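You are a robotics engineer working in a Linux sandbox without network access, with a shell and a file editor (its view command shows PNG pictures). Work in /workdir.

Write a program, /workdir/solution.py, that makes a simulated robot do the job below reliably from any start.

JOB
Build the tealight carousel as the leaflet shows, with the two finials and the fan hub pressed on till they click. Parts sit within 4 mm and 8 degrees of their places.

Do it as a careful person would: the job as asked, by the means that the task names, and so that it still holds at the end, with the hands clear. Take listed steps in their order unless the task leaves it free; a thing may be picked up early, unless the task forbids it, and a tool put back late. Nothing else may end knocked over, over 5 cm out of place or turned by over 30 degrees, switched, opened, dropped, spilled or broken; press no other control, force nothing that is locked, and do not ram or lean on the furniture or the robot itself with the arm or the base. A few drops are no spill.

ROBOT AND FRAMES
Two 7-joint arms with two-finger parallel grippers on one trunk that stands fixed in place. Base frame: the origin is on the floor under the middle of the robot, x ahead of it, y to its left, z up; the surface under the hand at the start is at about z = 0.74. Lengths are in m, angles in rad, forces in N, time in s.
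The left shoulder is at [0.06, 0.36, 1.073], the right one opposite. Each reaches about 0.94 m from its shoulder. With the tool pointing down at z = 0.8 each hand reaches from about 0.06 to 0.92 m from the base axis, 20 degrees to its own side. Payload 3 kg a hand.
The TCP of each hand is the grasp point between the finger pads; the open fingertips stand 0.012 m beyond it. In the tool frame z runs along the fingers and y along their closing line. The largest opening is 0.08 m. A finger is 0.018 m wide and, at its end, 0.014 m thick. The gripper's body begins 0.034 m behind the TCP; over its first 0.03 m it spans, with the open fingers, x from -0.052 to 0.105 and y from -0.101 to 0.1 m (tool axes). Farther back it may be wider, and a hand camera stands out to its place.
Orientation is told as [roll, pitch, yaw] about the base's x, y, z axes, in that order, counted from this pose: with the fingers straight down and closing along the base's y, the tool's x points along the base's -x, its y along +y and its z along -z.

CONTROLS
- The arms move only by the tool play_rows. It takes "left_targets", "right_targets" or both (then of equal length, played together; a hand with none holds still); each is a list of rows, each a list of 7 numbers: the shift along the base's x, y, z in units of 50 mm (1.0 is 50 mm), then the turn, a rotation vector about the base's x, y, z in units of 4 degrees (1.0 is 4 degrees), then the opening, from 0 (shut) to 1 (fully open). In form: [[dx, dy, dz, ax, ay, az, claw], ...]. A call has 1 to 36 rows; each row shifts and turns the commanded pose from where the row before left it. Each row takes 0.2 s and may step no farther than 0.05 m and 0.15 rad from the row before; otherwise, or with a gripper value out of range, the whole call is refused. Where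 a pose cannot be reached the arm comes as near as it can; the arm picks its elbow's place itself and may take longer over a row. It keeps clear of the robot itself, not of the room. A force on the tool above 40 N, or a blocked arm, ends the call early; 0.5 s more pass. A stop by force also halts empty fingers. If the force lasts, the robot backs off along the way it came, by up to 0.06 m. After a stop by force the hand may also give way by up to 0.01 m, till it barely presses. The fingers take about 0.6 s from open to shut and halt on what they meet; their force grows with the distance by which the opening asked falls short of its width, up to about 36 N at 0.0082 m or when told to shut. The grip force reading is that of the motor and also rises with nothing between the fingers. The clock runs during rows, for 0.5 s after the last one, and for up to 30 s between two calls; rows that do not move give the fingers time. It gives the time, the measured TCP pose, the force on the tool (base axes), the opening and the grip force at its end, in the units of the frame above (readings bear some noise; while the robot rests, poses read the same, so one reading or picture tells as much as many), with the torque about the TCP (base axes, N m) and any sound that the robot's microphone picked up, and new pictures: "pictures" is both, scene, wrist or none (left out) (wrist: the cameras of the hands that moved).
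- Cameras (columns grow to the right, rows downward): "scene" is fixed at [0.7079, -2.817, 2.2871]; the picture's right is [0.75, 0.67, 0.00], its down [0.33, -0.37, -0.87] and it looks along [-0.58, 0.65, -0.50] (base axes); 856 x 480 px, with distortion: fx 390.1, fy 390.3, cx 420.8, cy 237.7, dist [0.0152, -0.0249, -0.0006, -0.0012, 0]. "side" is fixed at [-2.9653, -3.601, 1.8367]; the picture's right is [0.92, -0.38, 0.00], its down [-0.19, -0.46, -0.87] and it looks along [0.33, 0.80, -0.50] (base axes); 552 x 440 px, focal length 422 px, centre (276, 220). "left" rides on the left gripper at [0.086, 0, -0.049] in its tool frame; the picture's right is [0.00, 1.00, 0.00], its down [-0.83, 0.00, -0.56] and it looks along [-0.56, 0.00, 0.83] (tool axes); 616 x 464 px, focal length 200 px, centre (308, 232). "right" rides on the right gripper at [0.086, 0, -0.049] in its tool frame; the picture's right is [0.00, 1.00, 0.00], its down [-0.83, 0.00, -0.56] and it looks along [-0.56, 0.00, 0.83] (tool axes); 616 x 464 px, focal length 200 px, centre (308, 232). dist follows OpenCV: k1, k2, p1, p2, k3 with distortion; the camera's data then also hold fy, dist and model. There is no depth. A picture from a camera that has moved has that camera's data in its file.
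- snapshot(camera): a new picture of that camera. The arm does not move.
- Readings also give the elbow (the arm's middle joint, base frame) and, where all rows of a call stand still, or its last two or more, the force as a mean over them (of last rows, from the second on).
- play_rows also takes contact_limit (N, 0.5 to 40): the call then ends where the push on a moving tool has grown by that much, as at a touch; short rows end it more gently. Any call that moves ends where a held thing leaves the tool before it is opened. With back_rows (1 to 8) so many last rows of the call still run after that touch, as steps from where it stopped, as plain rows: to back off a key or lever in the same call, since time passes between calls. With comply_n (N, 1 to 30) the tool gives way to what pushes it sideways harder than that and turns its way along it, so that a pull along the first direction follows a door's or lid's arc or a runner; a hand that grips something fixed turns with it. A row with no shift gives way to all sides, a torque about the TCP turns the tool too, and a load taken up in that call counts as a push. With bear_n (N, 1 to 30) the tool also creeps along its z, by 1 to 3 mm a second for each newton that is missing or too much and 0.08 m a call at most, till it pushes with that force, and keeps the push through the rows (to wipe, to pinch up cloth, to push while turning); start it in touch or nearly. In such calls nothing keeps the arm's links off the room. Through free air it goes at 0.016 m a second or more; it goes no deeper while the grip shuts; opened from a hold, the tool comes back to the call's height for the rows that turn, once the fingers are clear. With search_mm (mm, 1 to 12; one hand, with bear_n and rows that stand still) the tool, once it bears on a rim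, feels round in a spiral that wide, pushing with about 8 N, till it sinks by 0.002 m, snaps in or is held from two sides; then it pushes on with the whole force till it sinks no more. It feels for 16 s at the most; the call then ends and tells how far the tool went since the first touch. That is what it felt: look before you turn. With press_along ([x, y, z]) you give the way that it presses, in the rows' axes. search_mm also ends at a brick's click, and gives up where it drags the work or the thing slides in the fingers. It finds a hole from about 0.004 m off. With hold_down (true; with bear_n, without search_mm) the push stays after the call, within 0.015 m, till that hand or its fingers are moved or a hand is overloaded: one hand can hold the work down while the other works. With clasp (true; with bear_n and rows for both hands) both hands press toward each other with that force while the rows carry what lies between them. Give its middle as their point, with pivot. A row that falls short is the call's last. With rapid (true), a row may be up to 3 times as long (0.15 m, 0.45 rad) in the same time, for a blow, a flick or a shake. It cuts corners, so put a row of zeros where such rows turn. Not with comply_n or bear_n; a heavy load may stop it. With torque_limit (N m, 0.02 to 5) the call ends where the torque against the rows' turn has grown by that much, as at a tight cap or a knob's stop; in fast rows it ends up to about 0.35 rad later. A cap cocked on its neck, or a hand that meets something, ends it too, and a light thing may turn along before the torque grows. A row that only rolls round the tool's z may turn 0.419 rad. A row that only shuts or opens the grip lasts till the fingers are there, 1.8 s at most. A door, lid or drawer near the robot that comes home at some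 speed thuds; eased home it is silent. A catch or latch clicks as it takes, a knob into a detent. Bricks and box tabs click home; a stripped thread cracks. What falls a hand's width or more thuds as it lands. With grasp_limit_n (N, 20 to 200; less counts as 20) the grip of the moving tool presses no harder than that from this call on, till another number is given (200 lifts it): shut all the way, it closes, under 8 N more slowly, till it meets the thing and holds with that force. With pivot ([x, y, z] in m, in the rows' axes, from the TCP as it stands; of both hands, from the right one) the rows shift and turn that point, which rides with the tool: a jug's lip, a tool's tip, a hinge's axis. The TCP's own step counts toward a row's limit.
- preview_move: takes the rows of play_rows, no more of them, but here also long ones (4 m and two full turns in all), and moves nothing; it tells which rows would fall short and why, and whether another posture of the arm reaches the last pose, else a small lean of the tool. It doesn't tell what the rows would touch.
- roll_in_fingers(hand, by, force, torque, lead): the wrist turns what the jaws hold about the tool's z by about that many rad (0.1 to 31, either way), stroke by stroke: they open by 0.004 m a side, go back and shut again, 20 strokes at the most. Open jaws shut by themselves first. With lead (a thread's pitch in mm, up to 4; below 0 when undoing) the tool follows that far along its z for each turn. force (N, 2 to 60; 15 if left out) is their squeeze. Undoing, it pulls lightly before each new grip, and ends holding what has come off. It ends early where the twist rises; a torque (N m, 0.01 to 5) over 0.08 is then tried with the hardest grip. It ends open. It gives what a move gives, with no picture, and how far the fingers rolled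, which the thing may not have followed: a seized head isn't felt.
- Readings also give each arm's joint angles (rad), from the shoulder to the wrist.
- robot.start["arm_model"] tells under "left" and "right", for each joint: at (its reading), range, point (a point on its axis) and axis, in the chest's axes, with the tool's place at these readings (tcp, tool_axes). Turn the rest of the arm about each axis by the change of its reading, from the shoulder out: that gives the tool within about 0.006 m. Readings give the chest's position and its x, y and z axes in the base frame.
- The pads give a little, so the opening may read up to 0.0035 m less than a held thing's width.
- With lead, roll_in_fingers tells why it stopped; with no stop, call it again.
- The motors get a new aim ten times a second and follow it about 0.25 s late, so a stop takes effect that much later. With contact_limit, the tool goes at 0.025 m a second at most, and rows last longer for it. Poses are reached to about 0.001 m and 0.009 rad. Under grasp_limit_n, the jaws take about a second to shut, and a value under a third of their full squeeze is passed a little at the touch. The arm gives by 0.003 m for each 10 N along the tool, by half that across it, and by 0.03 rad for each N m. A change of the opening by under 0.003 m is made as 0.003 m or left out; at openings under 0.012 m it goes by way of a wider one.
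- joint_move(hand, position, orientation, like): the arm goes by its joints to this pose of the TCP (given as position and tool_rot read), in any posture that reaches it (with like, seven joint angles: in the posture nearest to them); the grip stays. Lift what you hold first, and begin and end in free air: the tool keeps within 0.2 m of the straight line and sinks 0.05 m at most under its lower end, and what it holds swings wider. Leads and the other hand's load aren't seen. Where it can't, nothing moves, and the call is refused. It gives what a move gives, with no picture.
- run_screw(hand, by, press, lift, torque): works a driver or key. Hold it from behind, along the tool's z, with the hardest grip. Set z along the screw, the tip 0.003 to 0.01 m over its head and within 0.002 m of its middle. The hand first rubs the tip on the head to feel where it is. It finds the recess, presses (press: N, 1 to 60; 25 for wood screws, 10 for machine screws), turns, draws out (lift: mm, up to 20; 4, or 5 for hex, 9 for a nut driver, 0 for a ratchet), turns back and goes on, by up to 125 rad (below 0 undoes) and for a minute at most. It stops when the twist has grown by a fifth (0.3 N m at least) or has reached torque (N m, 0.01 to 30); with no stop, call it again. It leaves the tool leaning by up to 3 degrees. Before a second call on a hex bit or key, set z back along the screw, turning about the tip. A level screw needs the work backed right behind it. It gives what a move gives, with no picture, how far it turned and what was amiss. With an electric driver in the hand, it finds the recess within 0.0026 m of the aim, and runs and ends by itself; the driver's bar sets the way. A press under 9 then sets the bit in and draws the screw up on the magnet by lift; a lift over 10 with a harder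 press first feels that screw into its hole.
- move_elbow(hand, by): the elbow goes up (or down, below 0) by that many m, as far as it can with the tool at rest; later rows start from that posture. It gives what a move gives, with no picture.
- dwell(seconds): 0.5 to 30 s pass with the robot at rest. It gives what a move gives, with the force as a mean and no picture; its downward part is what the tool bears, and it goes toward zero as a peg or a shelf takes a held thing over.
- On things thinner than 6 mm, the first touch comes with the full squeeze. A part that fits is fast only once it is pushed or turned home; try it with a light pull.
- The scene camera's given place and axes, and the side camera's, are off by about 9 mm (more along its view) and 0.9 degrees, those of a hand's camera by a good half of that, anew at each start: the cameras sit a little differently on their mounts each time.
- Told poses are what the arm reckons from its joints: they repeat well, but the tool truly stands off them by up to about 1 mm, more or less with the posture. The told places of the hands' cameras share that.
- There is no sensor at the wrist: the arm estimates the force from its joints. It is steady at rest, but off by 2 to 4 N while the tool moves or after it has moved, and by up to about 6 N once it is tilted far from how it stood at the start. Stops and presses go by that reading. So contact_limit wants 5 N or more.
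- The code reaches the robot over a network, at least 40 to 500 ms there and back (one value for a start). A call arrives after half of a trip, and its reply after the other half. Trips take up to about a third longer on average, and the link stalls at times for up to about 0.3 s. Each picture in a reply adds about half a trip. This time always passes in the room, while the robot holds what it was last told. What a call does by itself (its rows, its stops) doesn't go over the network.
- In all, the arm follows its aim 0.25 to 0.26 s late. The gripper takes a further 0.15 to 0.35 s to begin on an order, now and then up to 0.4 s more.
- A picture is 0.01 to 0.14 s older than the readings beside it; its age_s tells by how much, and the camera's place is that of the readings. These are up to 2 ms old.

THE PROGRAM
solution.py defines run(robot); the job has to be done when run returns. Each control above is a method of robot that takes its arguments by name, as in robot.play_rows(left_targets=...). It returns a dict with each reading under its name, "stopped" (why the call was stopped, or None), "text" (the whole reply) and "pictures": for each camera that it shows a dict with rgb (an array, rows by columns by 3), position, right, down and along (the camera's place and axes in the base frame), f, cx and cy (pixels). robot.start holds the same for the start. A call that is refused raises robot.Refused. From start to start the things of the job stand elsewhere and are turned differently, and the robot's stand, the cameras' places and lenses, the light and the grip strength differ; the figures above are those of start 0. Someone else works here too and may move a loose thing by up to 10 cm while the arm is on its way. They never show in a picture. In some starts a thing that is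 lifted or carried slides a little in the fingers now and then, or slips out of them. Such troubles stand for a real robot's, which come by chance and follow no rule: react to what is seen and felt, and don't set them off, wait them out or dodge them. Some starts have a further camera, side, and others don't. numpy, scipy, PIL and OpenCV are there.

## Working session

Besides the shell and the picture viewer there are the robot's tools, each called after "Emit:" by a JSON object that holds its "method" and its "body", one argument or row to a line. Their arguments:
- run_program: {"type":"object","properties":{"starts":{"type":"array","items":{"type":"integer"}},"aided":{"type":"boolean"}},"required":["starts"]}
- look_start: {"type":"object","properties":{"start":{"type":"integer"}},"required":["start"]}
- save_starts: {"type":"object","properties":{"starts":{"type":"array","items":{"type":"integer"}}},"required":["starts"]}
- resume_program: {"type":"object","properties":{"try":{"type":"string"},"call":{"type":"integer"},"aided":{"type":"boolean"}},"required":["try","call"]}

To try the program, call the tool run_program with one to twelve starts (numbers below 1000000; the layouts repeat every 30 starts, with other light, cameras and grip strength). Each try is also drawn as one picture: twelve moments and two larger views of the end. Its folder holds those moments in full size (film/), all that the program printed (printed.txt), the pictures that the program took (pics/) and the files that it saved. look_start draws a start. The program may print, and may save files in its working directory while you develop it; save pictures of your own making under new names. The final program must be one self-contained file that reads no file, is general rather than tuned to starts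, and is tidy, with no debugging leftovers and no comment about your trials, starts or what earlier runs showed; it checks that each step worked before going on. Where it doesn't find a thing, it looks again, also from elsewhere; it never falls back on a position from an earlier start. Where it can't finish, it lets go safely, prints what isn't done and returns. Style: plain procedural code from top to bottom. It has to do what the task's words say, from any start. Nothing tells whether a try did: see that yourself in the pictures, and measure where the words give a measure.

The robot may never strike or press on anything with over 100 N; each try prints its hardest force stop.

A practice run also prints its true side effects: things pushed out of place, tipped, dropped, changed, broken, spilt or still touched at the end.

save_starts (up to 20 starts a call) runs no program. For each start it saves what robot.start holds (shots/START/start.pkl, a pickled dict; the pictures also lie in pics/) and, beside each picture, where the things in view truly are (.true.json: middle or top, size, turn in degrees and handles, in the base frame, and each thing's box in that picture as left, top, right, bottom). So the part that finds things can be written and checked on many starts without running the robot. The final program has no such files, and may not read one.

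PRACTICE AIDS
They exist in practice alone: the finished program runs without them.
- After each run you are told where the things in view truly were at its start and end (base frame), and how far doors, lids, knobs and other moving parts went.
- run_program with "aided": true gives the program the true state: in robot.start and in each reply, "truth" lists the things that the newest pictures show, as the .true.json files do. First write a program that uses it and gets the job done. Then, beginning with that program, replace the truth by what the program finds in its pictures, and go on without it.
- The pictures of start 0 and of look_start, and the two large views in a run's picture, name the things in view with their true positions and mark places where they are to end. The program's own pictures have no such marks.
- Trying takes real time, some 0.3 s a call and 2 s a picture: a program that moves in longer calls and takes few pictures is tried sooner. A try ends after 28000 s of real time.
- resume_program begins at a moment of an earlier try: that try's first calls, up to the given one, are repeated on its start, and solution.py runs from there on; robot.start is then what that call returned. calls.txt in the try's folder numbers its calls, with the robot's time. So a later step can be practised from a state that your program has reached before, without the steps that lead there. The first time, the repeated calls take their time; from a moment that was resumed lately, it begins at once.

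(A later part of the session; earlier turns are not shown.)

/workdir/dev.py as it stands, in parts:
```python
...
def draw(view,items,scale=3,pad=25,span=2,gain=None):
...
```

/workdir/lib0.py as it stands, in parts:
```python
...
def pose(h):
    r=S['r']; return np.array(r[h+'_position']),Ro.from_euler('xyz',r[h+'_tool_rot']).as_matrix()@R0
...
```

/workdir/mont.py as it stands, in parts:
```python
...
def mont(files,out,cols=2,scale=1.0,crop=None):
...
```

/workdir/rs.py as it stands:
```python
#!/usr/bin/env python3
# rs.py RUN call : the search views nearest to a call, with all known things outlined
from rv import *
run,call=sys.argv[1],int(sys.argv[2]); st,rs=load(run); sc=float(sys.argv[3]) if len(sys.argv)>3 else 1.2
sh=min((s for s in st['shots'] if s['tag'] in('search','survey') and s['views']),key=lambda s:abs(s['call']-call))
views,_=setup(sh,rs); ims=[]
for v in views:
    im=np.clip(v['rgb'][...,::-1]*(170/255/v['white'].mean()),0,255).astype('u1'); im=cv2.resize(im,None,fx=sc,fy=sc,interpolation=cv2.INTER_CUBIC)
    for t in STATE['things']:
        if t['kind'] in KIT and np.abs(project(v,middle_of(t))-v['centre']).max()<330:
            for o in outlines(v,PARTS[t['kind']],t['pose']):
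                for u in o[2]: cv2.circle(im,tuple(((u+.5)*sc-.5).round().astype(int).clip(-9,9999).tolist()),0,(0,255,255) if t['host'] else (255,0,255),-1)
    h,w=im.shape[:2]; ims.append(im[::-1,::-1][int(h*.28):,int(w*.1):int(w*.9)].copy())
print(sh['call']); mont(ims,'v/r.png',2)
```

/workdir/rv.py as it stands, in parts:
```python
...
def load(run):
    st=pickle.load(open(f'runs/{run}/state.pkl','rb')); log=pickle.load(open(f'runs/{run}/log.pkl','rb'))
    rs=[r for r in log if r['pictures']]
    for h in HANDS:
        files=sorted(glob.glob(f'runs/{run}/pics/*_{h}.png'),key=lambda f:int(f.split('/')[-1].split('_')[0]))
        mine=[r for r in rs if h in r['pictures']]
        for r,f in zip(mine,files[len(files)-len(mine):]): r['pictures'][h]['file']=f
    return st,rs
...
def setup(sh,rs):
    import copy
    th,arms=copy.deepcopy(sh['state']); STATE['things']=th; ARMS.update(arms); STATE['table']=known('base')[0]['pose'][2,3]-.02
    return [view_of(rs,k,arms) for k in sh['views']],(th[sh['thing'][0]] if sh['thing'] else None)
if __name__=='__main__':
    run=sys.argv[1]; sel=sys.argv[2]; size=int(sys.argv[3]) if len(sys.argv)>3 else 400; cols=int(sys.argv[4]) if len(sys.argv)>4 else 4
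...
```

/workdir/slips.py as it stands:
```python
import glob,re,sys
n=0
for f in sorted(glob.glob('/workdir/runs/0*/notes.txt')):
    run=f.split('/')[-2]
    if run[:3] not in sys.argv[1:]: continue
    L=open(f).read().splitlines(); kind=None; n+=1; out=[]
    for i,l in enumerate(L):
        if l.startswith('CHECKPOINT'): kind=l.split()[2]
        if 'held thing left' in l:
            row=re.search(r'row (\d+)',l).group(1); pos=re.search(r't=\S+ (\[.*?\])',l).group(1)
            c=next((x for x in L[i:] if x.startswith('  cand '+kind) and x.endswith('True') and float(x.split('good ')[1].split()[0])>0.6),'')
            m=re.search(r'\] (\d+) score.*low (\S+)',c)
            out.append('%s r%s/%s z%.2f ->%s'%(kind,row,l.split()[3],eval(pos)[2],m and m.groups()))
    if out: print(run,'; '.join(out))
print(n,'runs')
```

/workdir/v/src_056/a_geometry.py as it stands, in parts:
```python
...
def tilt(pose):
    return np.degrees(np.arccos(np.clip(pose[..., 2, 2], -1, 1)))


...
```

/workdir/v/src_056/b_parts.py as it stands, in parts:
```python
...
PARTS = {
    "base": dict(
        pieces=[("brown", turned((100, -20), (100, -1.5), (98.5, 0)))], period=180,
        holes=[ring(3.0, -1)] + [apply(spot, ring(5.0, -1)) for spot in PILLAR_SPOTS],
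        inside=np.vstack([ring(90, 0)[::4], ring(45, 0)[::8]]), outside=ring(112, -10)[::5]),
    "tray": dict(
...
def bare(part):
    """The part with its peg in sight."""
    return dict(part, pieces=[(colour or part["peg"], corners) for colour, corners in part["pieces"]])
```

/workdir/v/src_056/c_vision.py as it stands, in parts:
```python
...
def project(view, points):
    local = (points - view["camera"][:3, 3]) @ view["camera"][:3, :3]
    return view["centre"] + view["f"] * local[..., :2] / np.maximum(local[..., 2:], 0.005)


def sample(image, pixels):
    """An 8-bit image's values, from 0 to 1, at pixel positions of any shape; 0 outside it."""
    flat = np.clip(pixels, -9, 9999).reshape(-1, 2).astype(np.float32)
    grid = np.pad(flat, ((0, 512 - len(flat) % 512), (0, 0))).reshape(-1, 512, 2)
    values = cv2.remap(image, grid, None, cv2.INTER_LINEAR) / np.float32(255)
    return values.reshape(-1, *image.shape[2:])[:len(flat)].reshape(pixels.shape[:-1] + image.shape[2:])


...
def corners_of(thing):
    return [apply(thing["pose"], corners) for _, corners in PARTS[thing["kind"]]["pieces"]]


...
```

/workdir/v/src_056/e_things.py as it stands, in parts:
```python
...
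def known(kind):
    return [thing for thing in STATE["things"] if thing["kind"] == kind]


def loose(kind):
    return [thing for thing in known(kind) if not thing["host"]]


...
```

```bash
cd /workdir && ./rs.py 057_start191 273 1.2 && cp v/r.png v/r2.png; sed -n 291,313p runs/057_start191/notes.txt | sed 's/, / /g; s/\(\.[0-9][0-9][0-9]\)[0-9]*/\1/g' | cut -c1-150;  sed -n 388,800p runs/057_start191/notes.txt | grep -v "^  #\|^   s\|inf$\|  cand.*False$" | sed 's/, / /g; s/\(\.[0-9][0-9][0-9]\)[0-9]*/\1/g' | cut -c1-150 | head -100
```

```text
CHECKPOINT 236 tree real 350
choose tree roll 0 3.44 right [0.614 -0.266 0.78 60.0 15.0 -0.0] [0.635 0.09 0.796 147.572 15.0 0.0] tilt 0
  #240 p r 16  t=481.2 [0.638 -0.184 0.839] [0.1 15.3 59.9] F [-1.5 -1.1 -1.8] w 0.035 0.0    
  #241 p r 2  t=482.4 [0.638 -0.184 0.839] [0.1 15.3 59.9] F [-1.2 -1.6 -2.1] w 0.035 0.0    PIC59
  #243 p r 7  t=485.3 [0.614 -0.266 0.840] [0.0 15.2 59.9] F [-0.8 -1.0 -1.8] w 0.035 0.0    
  #244 p r 2  t=486.5 [0.614 -0.266 0.84] [0.0 15.2 59.9] F [-0.8 -1.0 -1.8] w 0.035 0.1    PIC60
locate tree 2 0.9 [-0.4 -0.7 1.2 0.0 0.0 0.0] [0.612 -0.269 0.759] tilt 0.0
   shown 99 0.9
   shown 45 0.98
  #246 p r 6  t=489.2 [0.613 -0.267 0.810] [0.0 15.2 59.9] F [-0.7 0.5 0.5] w 0.035 0.1    
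  #247 p r 6 {'contact_limit': 7} t=491.2 [0.613 -0.267 0.780] [0.0 15.2 59.9] F [-2.1 -0.6 -0.1] w 0.035 0.1    
  #248 p r 2  t=493.1 [0.613 -0.267 0.780] [0.0 15.2 59.9] F [-2.6 -0.5 -0.2] w 0.022 30.8    
  #249 p r 5  t=494.9 [0.613 -0.267 0.796] [0.0 15.2 59.9] F [-0.3 -0.2 -2.6] w 0.022 31.3    
  #251 p r 20  t=500.3 [0.572 0.081 0.827] [-0.2 14.8 147.6] F [-1.9 -0.6 0.2] w 0.022 30.9    
  #252 p r 2  t=501.6 [0.572 0.081 0.827] [-0.2 14.8 147.6] F [-1.3 -0.7 0.4] w 0.022 31.2    PIC61
  #254 p r 14  t=505.9 [0.635 0.089 0.834] [0.2 15.1 147.7] F [-3.2 -1.7 2.1] w 0.022 31.0    
  #255 p r 2  t=507.3 [0.635 0.089 0.833] [0.2 15.0 147.7] F [-3.0 -1.6 1.8] w 0.022 31.1    PIC62
inspect tree 0.66 [-0.1 -0.2 -0.1 -0.4 -0.5 -0.1]
   spin 0.83 -3.0
locate turntable 2 0.91 [0.5 -0.3 1.0 -0.2 0.4 -0.8] [0.668 0.087 0.760] tilt 0.5
   shown 437 0.91
   shown 206 0.94
  #257 p r 14  t=509.7 [0.634 0.089 0.902] [0.3 15.0 147.7] F [-1.8 -0.6 -1.5] w 0.0 21.4 stopped in row 4 (right hand): the held thing left the tool;
CHECKPOINT 303 tree real 494
choose tree roll 0 4.56 left [0.539 -0.255 0.775 -178.235 59.299 0.0] [0.685 0.12 0.795 -93.436 -44.06 0.364] tilt 1
choose tree roll 0 5.72 right [0.596 -0.078 0.775 101.765 59.299 -0.0] [0.665 0.009 0.782 57.572 -27.0 0.0] tilt 18
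choose tree roll 0 5.9 right [0.702 -0.258 0.775 -98.235 59.299 0.0] [0.665 0.009 0.782 57.572 -27.0 0.0] tilt 18
choose tree roll 0 4.11 right [0.615 -0.213 0.779 60.0 15.0 -0.0] [0.684 0.058 0.796 -32.925 15.241 0.979] tilt 1
locate tree 2 0.94 [-0.3 -0.5 0.9 0.0 0.0 0.0] [0.613 -0.215 0.758] tilt 0.0
inspect tree 0.67 [0.6 -0.4 1.2 0.1 2.5 0.0]
locate turntable 2 0.94 [-1.4 0.5 -0.1 -0.7 -2.9 -1.7] [0.666 0.088 0.760] tilt 3.2
inspect tree 0.65 [0.4 0.0 0.1 -0.1 1.1 -0.0]
locate turntable 3 0.93 [-0.1 -0.0 0.0 0.3 0.5 -0.6] [0.666 0.087 0.760] tilt 2.8
over [0.8 -0.5 11.5 0.2 0.2 -0.2]
inserted tree [2.196 -0.640 4.120]
felt [-2.203 -2.840 -3.079]
locate tree 1 0.76 [-3.2 -2.3 -0.6 -0.4 2.7 -0.0] [0.675 0.057 0.774] tilt 0.0
CHECKPOINT 331 tree real 569
choose tree roll 0 4.63 left [0.539 -0.255 0.775 -178.235 59.299 0.0] [0.684 0.12 0.795 -98.137 -44.269 3.749] tilt 3
choose tree roll 0 5.91 right [0.702 -0.258 0.775 -98.235 59.299 0.0] [0.665 0.009 0.782 57.572 -27.0 0.0] tilt 18
choose tree roll 0 6.07 right [0.596 -0.078 0.775 101.765 59.299 -0.0] [0.665 0.009 0.782 57.572 -27.0 0.0] tilt 18
choose tree roll 0 4.63 left [0.539 -0.255 0.775 -178.235 59.299 0.0] [0.684 0.12 0.795 -98.137 -44.269 3.749] tilt 3
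choose tree roll 0 5.91 right [0.702 -0.258 0.775 -98.235 59.299 0.0] [0.665 0.009 0.782 57.572 -27.0 0.0] tilt 18
choose tree roll 0 6.07 right [0.596 -0.078 0.775 101.765 59.299 -0.0] [0.665 0.009 0.782 57.572 -27.0 0.0] tilt 18
choose tree roll 0 4.63 left [0.539 -0.255 0.775 -178.235 59.299 0.0] [0.684 0.12 0.795 -98.137 -44.269 3.749] tilt 3
choose tree roll 0 5.91 right [0.702 -0.258 0.775 -98.235 59.299 0.0] [0.665 0.009 0.782 57.572 -27.0 0.0] tilt 18
choose tree roll 0 6.07 right [0.596 -0.078 0.775 101.765 59.299 -0.0] [0.665 0.009 0.782 57.572 -27.0 0.0] tilt 18
choose tree roll 0 4.63 left [0.539 -0.255 0.775 -178.235 59.299 0.0] [0.684 0.12 0.795 -98.137 -44.269 3.749] tilt 3
choose tree roll 0 5.91 right [0.702 -0.258 0.775 -98.235 59.299 0.0] [0.665 0.009 0.782 57.572 -27.0 0.0] tilt 18
choose tree roll 0 6.07 right [0.596 -0.078 0.775 101.765 59.299 -0.0] [0.665 0.009 0.782 57.572 -27.0 0.0] tilt 18
choose tree roll 0 4.63 left [0.539 -0.255 0.775 -178.235 59.299 0.0] [0.684 0.12 0.795 -98.137 -44.269 3.749] tilt 3
choose tree roll 0 5.91 right [0.702 -0.258 0.775 -98.235 59.299 0.0] [0.665 0.009 0.782 57.572 -27.0 0.0] tilt 18
choose tree roll 0 6.07 right [0.596 -0.078 0.775 101.765 59.299 -0.0] [0.665 0.009 0.782 57.572 -27.0 0.0] tilt 18
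  cand tree False [-20.749 -107.515 3.086] 0 score 0.42 good 0.31 low -12.3 True
  cand tree True [-23.791 -110.048 -6.394] 152 score 0.50 good 0.36 low -3.7 True
searched [0.671 0.061 0.782] 4 {'hub': 1 'finial': 2 'tree': 2 'turntable': 1 'pillar': 2 'beam': 1 'vane': 6 'tealight': 4}
  cand tree True [-29.239 -113.284 -9.619] 139 score 0.51 good 0.34 low -4.4 True
  cand tree True [-20.178 -103.647 3.022] 48 score 0.46 good 0.32 low -3.0 True
  cand tree True [-26.918 -112.399 -6.429] 133 score 0.50 good 0.39 low 0.2 True
  cand tree True [-15.150 -108.306 -4.586] 79 score 0.43 good 0.36 low 0.9 True
  cand tree True [-14.417 -108.550 -8.532] 98 score 0.40 good 0.59 low 2.1 True
  cand tree True [-27.842 -112.570 -6.270] 138 score 0.53 good 0.33 low -0.6 True
searched [0.747 0.087 0.759] 4 {'hub': 1 'finial': 2 'tree': 3 'turntable': 1 'pillar': 2 'beam': 1 'vane': 6 'tealight': 4}
CHECKPOINT 358 tree real 704
choose tree roll 0 4.21 left [0.54 -0.255 0.775 -179.994 58.447 0.0] [0.684 0.119 0.796 -97.715 -39.279 3.467] tilt 3
choose tree roll 0 4.96 right [0.703 -0.255 0.778 80.006 -33.447 0.0] [0.596 -0.264 0.782 -79.994 65.0 -0.0] tilt 0
choose tree roll 0 5.44 left [0.598 -0.082 0.778 -59.994 -23.447 0.0] [0.671 0.17 0.779 87.572 57.0 0.0] tilt 18
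choose tree roll 0 4.21 left [0.54 -0.255 0.775 -179.994 58.447 0.0] [0.684 0.119 0.796 -97.715 -39.279 3.467] tilt 3
choose tree roll 0 4.96 right [0.703 -0.255 0.778 80.006 -33.447 0.0] [0.596 -0.264 0.782 -79.994 65.0 -0.0] tilt 0
choose tree roll 0 5.44 left [0.598 -0.082 0.778 -59.994 -23.447 0.0] [0.671 0.17 0.779 87.572 57.0 0.0] tilt 18
choose tree roll 0 4.21 left [0.54 -0.255 0.775 -179.994 58.447 0.0] [0.684 0.119 0.796 -97.715 -39.279 3.467] tilt 3
choose tree roll 0 4.96 right [0.703 -0.255 0.778 80.006 -33.447 0.0] [0.596 -0.264 0.782 -79.994 65.0 -0.0] tilt 0
choose tree roll 0 5.44 left [0.598 -0.082 0.778 -59.994 -23.447 0.0] [0.671 0.17 0.779 87.572 57.0 0.0] tilt 18
choose tree roll 0 4.21 left [0.54 -0.255 0.775 -179.994 58.447 0.0] [0.684 0.119 0.796 -97.715 -39.279 3.467] tilt 3
choose tree roll 0 4.96 right [0.703 -0.255 0.778 80.006 -33.447 0.0] [0.596 -0.264 0.782 -79.994 65.0 -0.0] tilt 0
choose tree roll 0 5.44 left [0.598 -0.082 0.778 -59.994 -23.447 0.0] [0.671 0.17 0.779 87.572 57.0 0.0] tilt 18
choose tree roll 0 4.21 left [0.54 -0.255 0.775 -179.994 58.447 0.0] [0.684 0.119 0.796 -97.715 -39.279 3.467] tilt 3
choose tree roll 0 4.96 right [0.703 -0.255 0.778 80.006 -33.447 0.0] [0.596 -0.264 0.782 -79.994 65.0 -0.0] tilt 0
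choose tree roll 0 5.44 left [0.598 -0.082 0.778 -59.994 -23.447 0.0] [0.671 0.17 0.779 87.572 57.0 0.0] tilt 18
locate tree 2 0.58 [-0.0 -0.1 0.9 0.7 -0.1 0.9] [0.625 -0.020 0.756] tilt 98.3
SAY drag tree at call 370 [-0.045 0.0 0.0]
  cand tree True [-10.129 -108.904 -8.074] 95 score 0.54 good 0.62 low 1.9 True
  cand tree True [-11.156 -108.164 -9.963] 107 score 0.59 good 0.65 low 1.6 True
  cand tree True [-18.130 -110.277 -3.699] 152 score 0.53 good 0.45 low -0.8 True
searched [0.653 -0.020 0.751] 4 {'hub': 1 'finial': 2 'tree': 3 'turntable': 1 'pillar': 2 'beam': 1 'vane': 6 'tealight': 4}
CHECKPOINT 385 tree real 886
choose tree roll 0 4.77 left [0.539 -0.255 0.775 -176.682 61.928 0.0] [0.684 0.12 0.795 -98.137 -44.269 3.749] tilt 3
choose tree roll 0 5.98 right [0.702 -0.258 0.775 -96.682 61.928 0.0] [0.665 0.009 0.782 57.572 -27.0 0.0] tilt 18
choose tree roll 0 6.45 left [0.598 -0.081 0.779 -56.682 -31.928 0.0] [0.671 0.17 0.779 87.572 57.0 0.0] tilt 18
choose tree roll 0 4.77 left [0.539 -0.255 0.775 -176.682 61.928 0.0] [0.684 0.12 0.795 -98.137 -44.269 3.749] tilt 3
choose tree roll 0 5.98 right [0.702 -0.258 0.775 -96.682 61.928 0.0] [0.665 0.009 0.782 57.572 -27.0 0.0] tilt 18
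choose tree roll 0 6.45 left [0.598 -0.081 0.779 -56.682 -31.928 0.0] [0.671 0.17 0.779 87.572 57.0 0.0] tilt 18
choose tree roll 0 4.77 left [0.539 -0.255 0.775 -176.682 61.928 0.0] [0.684 0.12 0.795 -98.137 -44.269 3.749] tilt 3
choose tree roll 0 5.98 right [0.702 -0.258 0.775 -96.682 61.928 0.0] [0.665 0.009 0.782 57.572 -27.0 0.0] tilt 18
choose tree roll 0 6.45 left [0.598 -0.081 0.779 -56.682 -31.928 0.0] [0.671 0.17 0.779 87.572 57.0 0.0] tilt 18
choose tree roll 0 4.77 left [0.539 -0.255 0.775 -176.682 61.928 0.0] [0.684 0.12 0.795 -98.137 -44.269 3.749] tilt 3
choose tree roll 0 5.98 right [0.702 -0.258 0.775 -96.682 61.928 0.0] [0.665 0.009 0.782 57.572 -27.0 0.0] tilt 18
choose tree roll 0 6.45 left [0.598 -0.081 0.779 -56.682 -31.928 0.0] [0.671 0.17 0.779 87.572 57.0 0.0] tilt 18
choose tree roll 0 4.77 left [0.539 -0.255 0.775 -176.682 61.928 0.0] [0.684 0.12 0.795 -98.137 -44.269 3.749] tilt 3
choose tree roll 0 5.98 right [0.702 -0.258 0.775 -96.682 61.928 0.0] [0.665 0.009 0.782 57.572 -27.0 0.0] tilt 18
choose tree roll 0 6.45 left [0.598 -0.081 0.779 -56.682 -31.928 0.0] [0.671 0.17 0.779 87.572 57.0 0.0] tilt 18
locate tree 2 0.63 [-0.2 0.1 -2.2 0.1 -3.9 -0.5] [0.629 -0.021 0.755] tilt 103.1
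SAY drag tree at call 394 [-0.045 0.0 0.0]
  cand tree True [2.839 -110.132 -9.921] 127 score 0.63 good 0.50 low -1.7 True
  cand tree True [2.134 -108.516 -10.822] 112 score 0.58 good 0.60 low 1.1 True
  cand tree True [3.236 -110.373 -6.054] 82 score 0.47 good 0.48 low 0.1 True
  cand tree True [2.809 -109.072 -9.172] 100 score 0.47 good 0.64 low 1.8 True
searched [0.656 -0.020 0.749] 4 {'hub': 1 'finial': 2 'tree': 3 'turntable': 1 'pillar': 2 'beam': 1 'vane': 6 'tealight': 4}
CHECKPOINT 409 tree real 1002
choose tree roll 0 4.54 left [0.54 -0.255 0.775 -188.805 54.63 0.0] [0.684 0.12 0.795 -98.137 -44.269 3.749] tilt 3
choose tree roll 0 5.09 right [0.703 -0.255 0.777 71.195 -34.63 0.0] [0.593 -0.071 0.782 111.195 65.0 -0.0] tilt 0
choose tree roll 0 5.51 right [0.596 -0.079 0.775 111.195 54.63 0.0] [0.665 0.009 0.782 57.572 -27.0 0.0] tilt 18
choose tree roll 0 4.54 left [0.54 -0.255 0.775 -188.805 54.63 0.0] [0.684 0.12 0.795 -98.137 -44.269 3.749] tilt 3
choose tree roll 0 5.09 right [0.703 -0.255 0.777 71.195 -34.63 0.0] [0.593 -0.071 0.782 111.195 65.0 -0.0] tilt 0
choose tree roll 0 5.51 right [0.596 -0.079 0.775 111.195 54.63 0.0] [0.665 0.009 0.782 57.572 -27.0 0.0] tilt 18
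choose tree roll 0 4.54 left [0.54 -0.255 0.775 -188.805 54.63 0.0] [0.684 0.12 0.795 -98.137 -44.269 3.749] tilt 3
choose tree roll 0 5.09 right [0.703 -0.255 0.777 71.195 -34.63 0.0] [0.593 -0.071 0.782 111.195 65.0 -0.0] tilt 0
choose tree roll 0 5.51 right [0.596 -0.079 0.775 111.195 54.63 0.0] [0.665 0.009 0.782 57.572 -27.0 0.0] tilt 18
choose tree roll 0 4.54 left [0.54 -0.255 0.775 -188.805 54.63 0.0] [0.684 0.12 0.795 -98.137 -44.269 3.749] tilt 3
choose tree roll 0 5.09 right [0.703 -0.255 0.777 71.195 -34.63 0.0] [0.593 -0.071 0.782 111.195 65.0 -0.0] tilt 0
choose tree roll 0 5.51 right [0.596 -0.079 0.775 111.195 54.63 0.0] [0.665 0.009 0.782 57.572 -27.0 0.0] tilt 18
choose tree roll 0 4.54 left [0.54 -0.255 0.775 -188.805 54.63 0.0] [0.684 0.12 0.795 -98.137 -44.269 3.749] tilt 3
choose tree roll 0 5.09 right [0.703 -0.255 0.777 71.195 -34.63 0.0] [0.593 -0.071 0.782 111.195 65.0 -0.0] tilt 0bash: ./rs.py: Permission denied
```

View /workdir/v/r2.png

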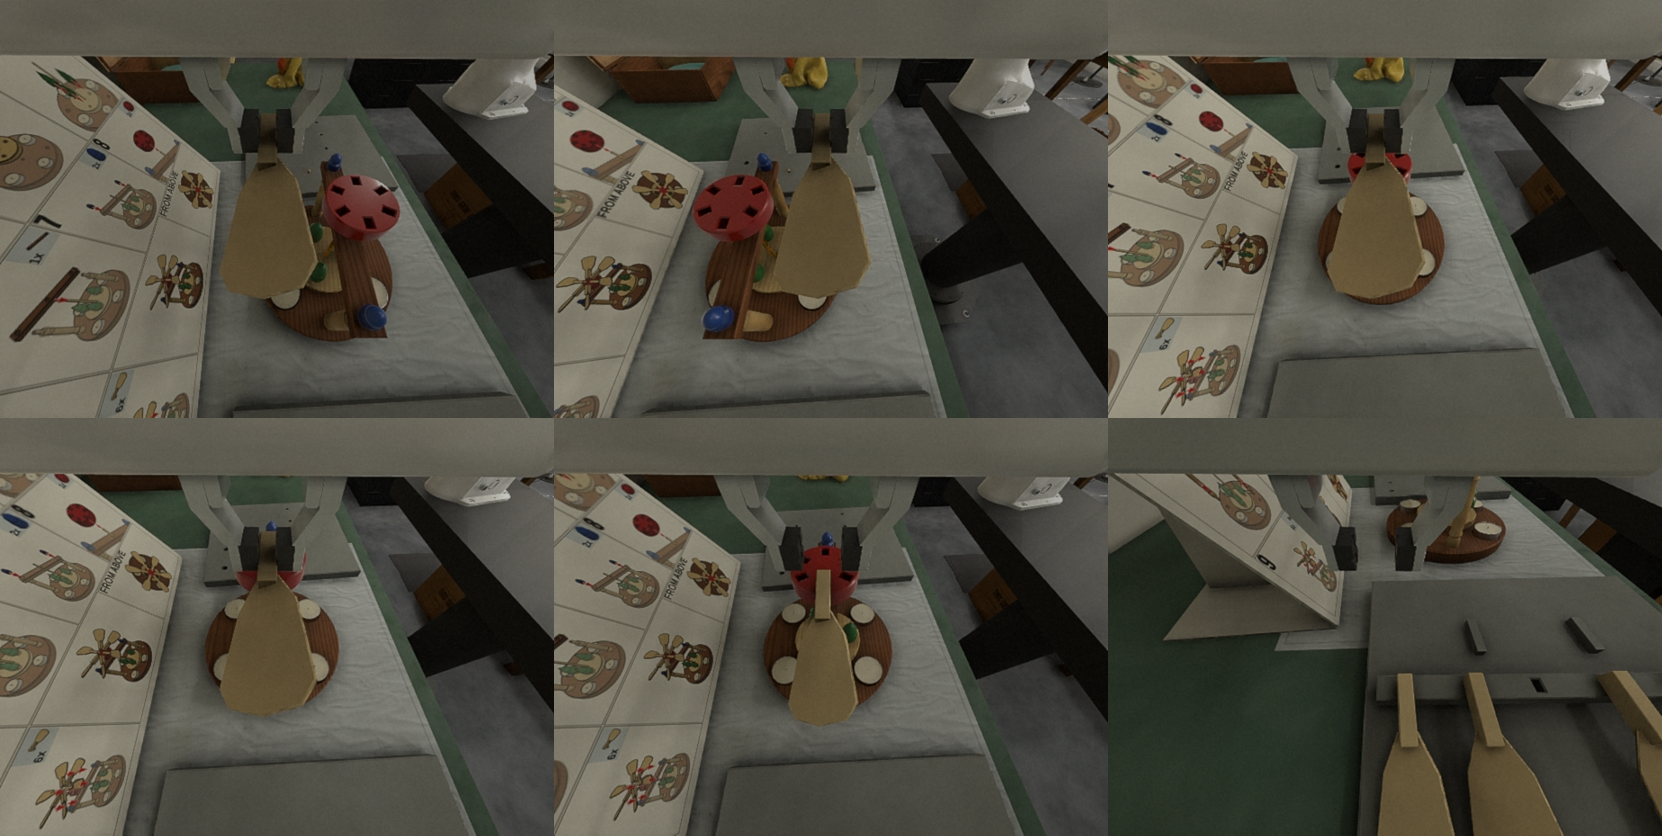

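```bash
cd /workdir && python3 - <<'E'
from rv import *
st,rs=load('057_start191'); ims=[]
S=[s for s in st['shots'] if s['tag']=='search' and s['views']]
print([s['call'] for s in S])
for sh in [S[1],S[3],S[-1]]:
    views,_=setup(sh,rs)
    t=max(known('tree'),key=lambda t:tilt(t['pose']))
    for v in views[:4]:
        try: im=draw(v,[(PARTS['tree'],t['pose'])],420,45)
        except Exception as e: im=np.zeros((10,10,3),'u1')
        cv2.putText(im,'#%d'%sh['call'],(3,14),0,0.5,(0,255,0),1); ims.append(im)
mont(ims,'v/r.png',4)
E
```

```text
[179, 273, 345, 358, 385, 409, 422, 435]
```

View /workdir/v/r.png

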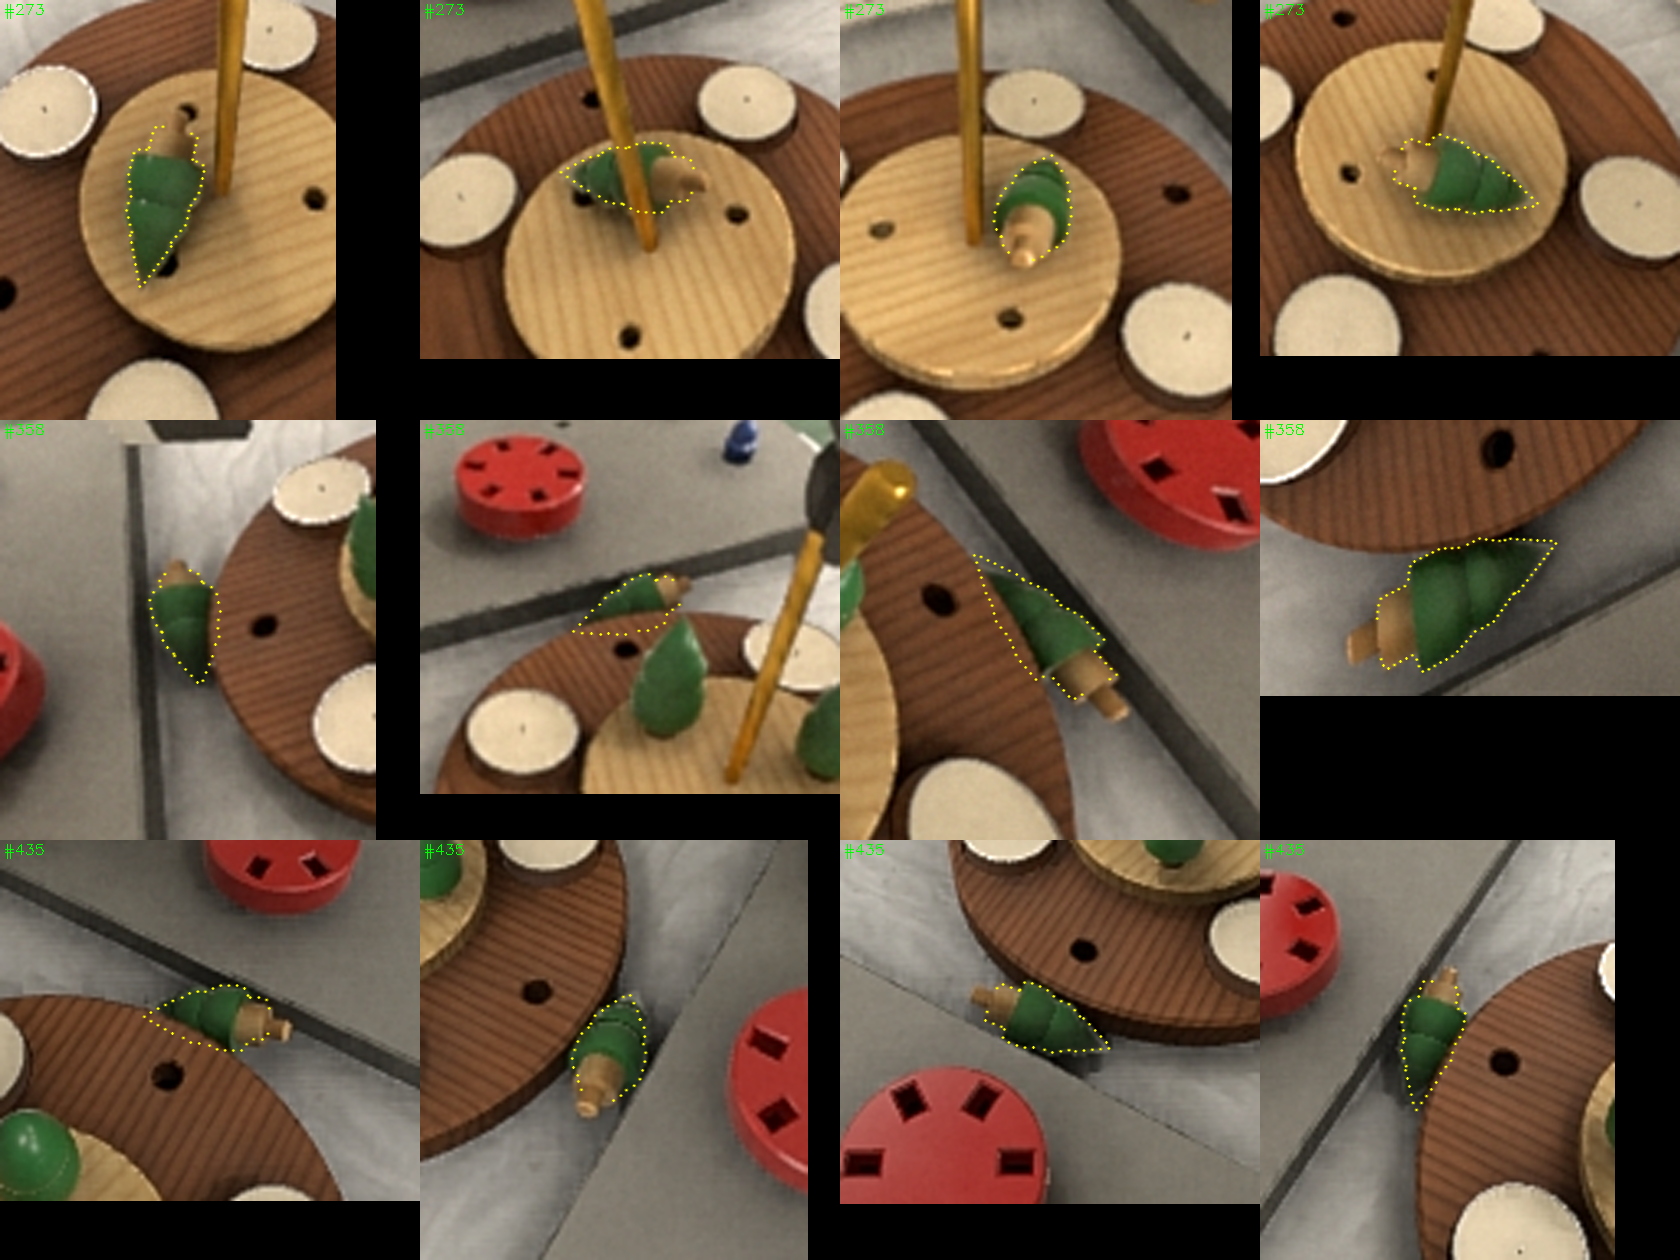

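```bash
cd /workdir
python3 slips.py 019 020 025 038 039 040 055 057; for s in 180 181 182 183 184 185 186 187 188 189 190; do echo == $s; grep "SAY dropped\|^searched" runs/057_start$s/notes.txt | sed 's/, / /g; s/\(\.[0-9][0-9][0-9]\)[0-9]*/\1/g; s/{.*vane.: \([0-9]\).*/v\1/; s/searched \[[^]]*\]/S/; s/SAY dropped vane/|/; s/\] 0.*/]/' | tr '\n' ' ' | cut -c1-420; echo; done
```

```text
019_start82 turntable r4/25 z0.96 ->('0', '4.6')
020_start86 hub r13/19 z0.95 ->('0', '18.9')
020_start88 hub r1/16 z0.81 ->('0', '19.1')
020_start91 beam r7/22 z0.94 ->('0', '26.2'); hub r5/17 z0.88 ->('0', '18.7'); hub r8/17 z0.94 ->('25', '19.1')
025_start122 tealight r4/4 z0.80 ->('0', '18.4')
025_start124 turntable r4/25 z0.97 ->('0', '5.5')
038_start135 tealight r3/10 z0.82 ->('0', '18.4'); tealight r10/15 z0.84 ->('0', '20.8'); tree r4/20 z0.86 ->('0', '10.5')
038_start139 tealight r7/17 z0.88 ->('0', '20.1')
038_start142 tree r11/21 z0.87 ->('0', '17.7')
039_start145 finial r35/36 z0.89 ->None
039_start149 tree r6/31 z0.89 ->('0', '-0.3'); tree r12/20 z0.87 ->('0', '17.8'); tree r11/19 z0.87 ->('106', '18.8')
039_start152 tree r13/22 z0.88 ->('0', '18.5')
055_start185 tree r7/23 z0.90 ->('104', '1.8')
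055_start186 tealight r8/14 z0.82 ->('0', '0.2')
055_start188 tealight r4/17 z0.85 ->('0', '18.3')
055_start192 tree r6/22 z0.89 ->('0', '8.4')
055_start194 tealight r14/22 z0.86 ->('0', '1.2')
057_start181 tree r11/22 z0.87 ->('0', '18.5'); beam r6/22 z0.92 ->('4', '25.8'); beam r11/21 z0.94 ->('5', '18.3')
057_start182 tree r11/32 z0.95 ->('0', '-0.7')
057_start191 tree r4/14 z0.90 ->('95', '1.9')
84 runs
== 180
S 4 v6 S 4 v6 | row 13 of 21 at call 540 [0.651 0.106 0.968] S 4 v6 | row 6 of 21 at call 569 [0.571 0.269 0.969] S 4 v6 | row 7 of 21 at call 598 [0.667 0.272 0.969] S 4 v6 | row 1 of 21 at call 657 [0.715 0.273 0.877] S 4 v6 

== 181
S 4 v6 S 4 v6 S 4 v6 S 4 v6 | row 3 of 22 at call 620 [0.614 0.449 0.915] S 4 v6 | row 5 of 28 at call 679 [0.517 0.449 0.96] S 4 v5 S 4 v6 | row 6 of 23 at call 721 [0.758 0.449 0.968] S 4 v6 

== 182
S 4 v6 | row 3 of 22 at call 569 [0.608 0.3 0.915] S 4 v6 | row 3 of 22 at call 598 [0.464 0.3 0.915] S 4 v6 | row 4 of 23 at call 628 [0.416 0.3 0.933] S 4 v6 | row 9 of 23 at call 658 [0.4 0.237 0.969] S 4 v6 

== 183
S 4 v6 | row 8 of 28 at call 563 [0.566 0.286 0.977] S 4 v6 | row 12 of 28 at call 592 [0.67 0.226 0.976] S 4 v6 | row 2 of 28 at call 621 [0.468 0.3 0.901] S 4 v6 

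== 184
S 4 v6 S 4 v6 | row 5 of 21 at call 581 [0.706 0.265 0.951] S 4 v6 | row 12 of 21 at call 610 [0.673 0.106 0.968] S 4 v6 | row 6 of 22 at call 639 [0.563 0.261 0.969] S 4 v6 | row 12 of 23 at call 668 [0.584 0.132 0.968] S 4 v6 

== 185
S 4 v6 S 4 v6 S 4 v6 | row 6 of 20 at call 612 [0.511 0.45 0.968] S 4 v6 | row 1 of 21 at call 641 [0.56 0.45 0.879] S 4 v6 | row 10 of 21 at call 670 [0.593 0.373 0.968] S 4 v6 | row 9 of 20 at call 699 [0.465 0.373 0.968] S 4 v6 

== 186
S 4 v6 | row 10 of 21 at call 533 [0.521 0.19 0.968] S 4 v6 | row 1 of 20 at call 562 [0.566 0.312 0.887] S 4 v6 | row 9 of 20 at call 622 [0.459 0.255 0.969] S 4 v6 

== 187
S 4 v6 | row 3 of 22 at call 514 [0.564 0.43 0.915] S 4 v6 | row 12 of 24 at call 603 [0.622 0.278 0.97] S 4 v6 | row 11 of 24 at call 632 [0.47 0.294 0.968] S 4 v6 

== 188
S 4 v6 | row 4 of 22 at call 508 [0.661 0.418 0.933] S 4 v6 | row 12 of 22 at call 537 [0.719 0.258 0.968] S 4 v6 | row 1 of 22 at call 566 [0.614 0.416 0.879] S 4 v6 | row 6 of 20 at call 625 [0.566 0.415 0.968] S 4 v6 

== 189
S 4 v6 | row 11 of 21 at call 507 [0.581 0.211 0.969] S 4 v6 | row 9 of 22 at call 536 [0.493 0.287 0.97] S 4 v5 S 4 v6 | row 6 of 22 at call 578 [0.514 0.349 0.968] S 4 v6 | row 10 of 22 at call 607 [0.641 0.256 0.97] S 4 v6 

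== 190
S 4 v6 | row 3 of 21 at call 513 [0.46 0.402 0.915] S 4 v6 | row 7 of 21 at call 542 [0.412 0.401 0.97] S 4 v6 | row 1 of 22 at call 571 [0.364 0.402 0.879] S 4 v6 | row 3 of 21 at call 630 [0.316 0.404 0.919] S 4 v6 
```

```bash
cd /workdir && cat > t42.py <<'E'
# overlays of the loose vanes that the searches found: t42.py RUN...
from rv import *
def rp(pose):
    u=pose[2,:3]; return np.degrees(np.arctan2(u[1],u[2])),np.degrees(-np.arcsin(u[0]))
ims=[]
for run in sys.argv[1:]:
    st,rs=load(run); seen=[]
    for sh in [s for s in st['shots'] if s['tag']=='search' and s['views']]:
        views,_=setup(sh,rs)
        if not any(t['host'] for t in known('hub')): continue
        for t in loose('vane'):
            if t.get('racked') or any(np.allclose(t['pose'],p) for p in seen): continue
            seen.append(t['pose'])
            vs=sorted(views,key=lambda v:-np.ptp(project(v,np.vstack(corners_of(t))),axis=0).prod()*np.mean(sample(v['free'],project(v,np.vstack(corners_of(t))))))[:2]
            for v in vs:
                try: im=draw(v,[(bare(PARTS['vane']),t['pose'])],230,14)
                except Exception: im=np.zeros((9,9,3),'u1')
                im=cv2.copyMakeBorder(im,0,max(0,232-im.shape[0]),0,max(0,232-im.shape[1]),0)
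                cv2.putText(im,'%s #%d r%.0f p%.0f'%(run[-3:],sh['call'],*rp(t['pose'])),(3,14),0,0.5,(0,255,0),1); ims.append(im)
if __name__=='__main__': mont(ims,'v/r.png',8)
E
python3 t42.py 057_start18{0,1,2,3,4,5}
```

```text
(no output)
```

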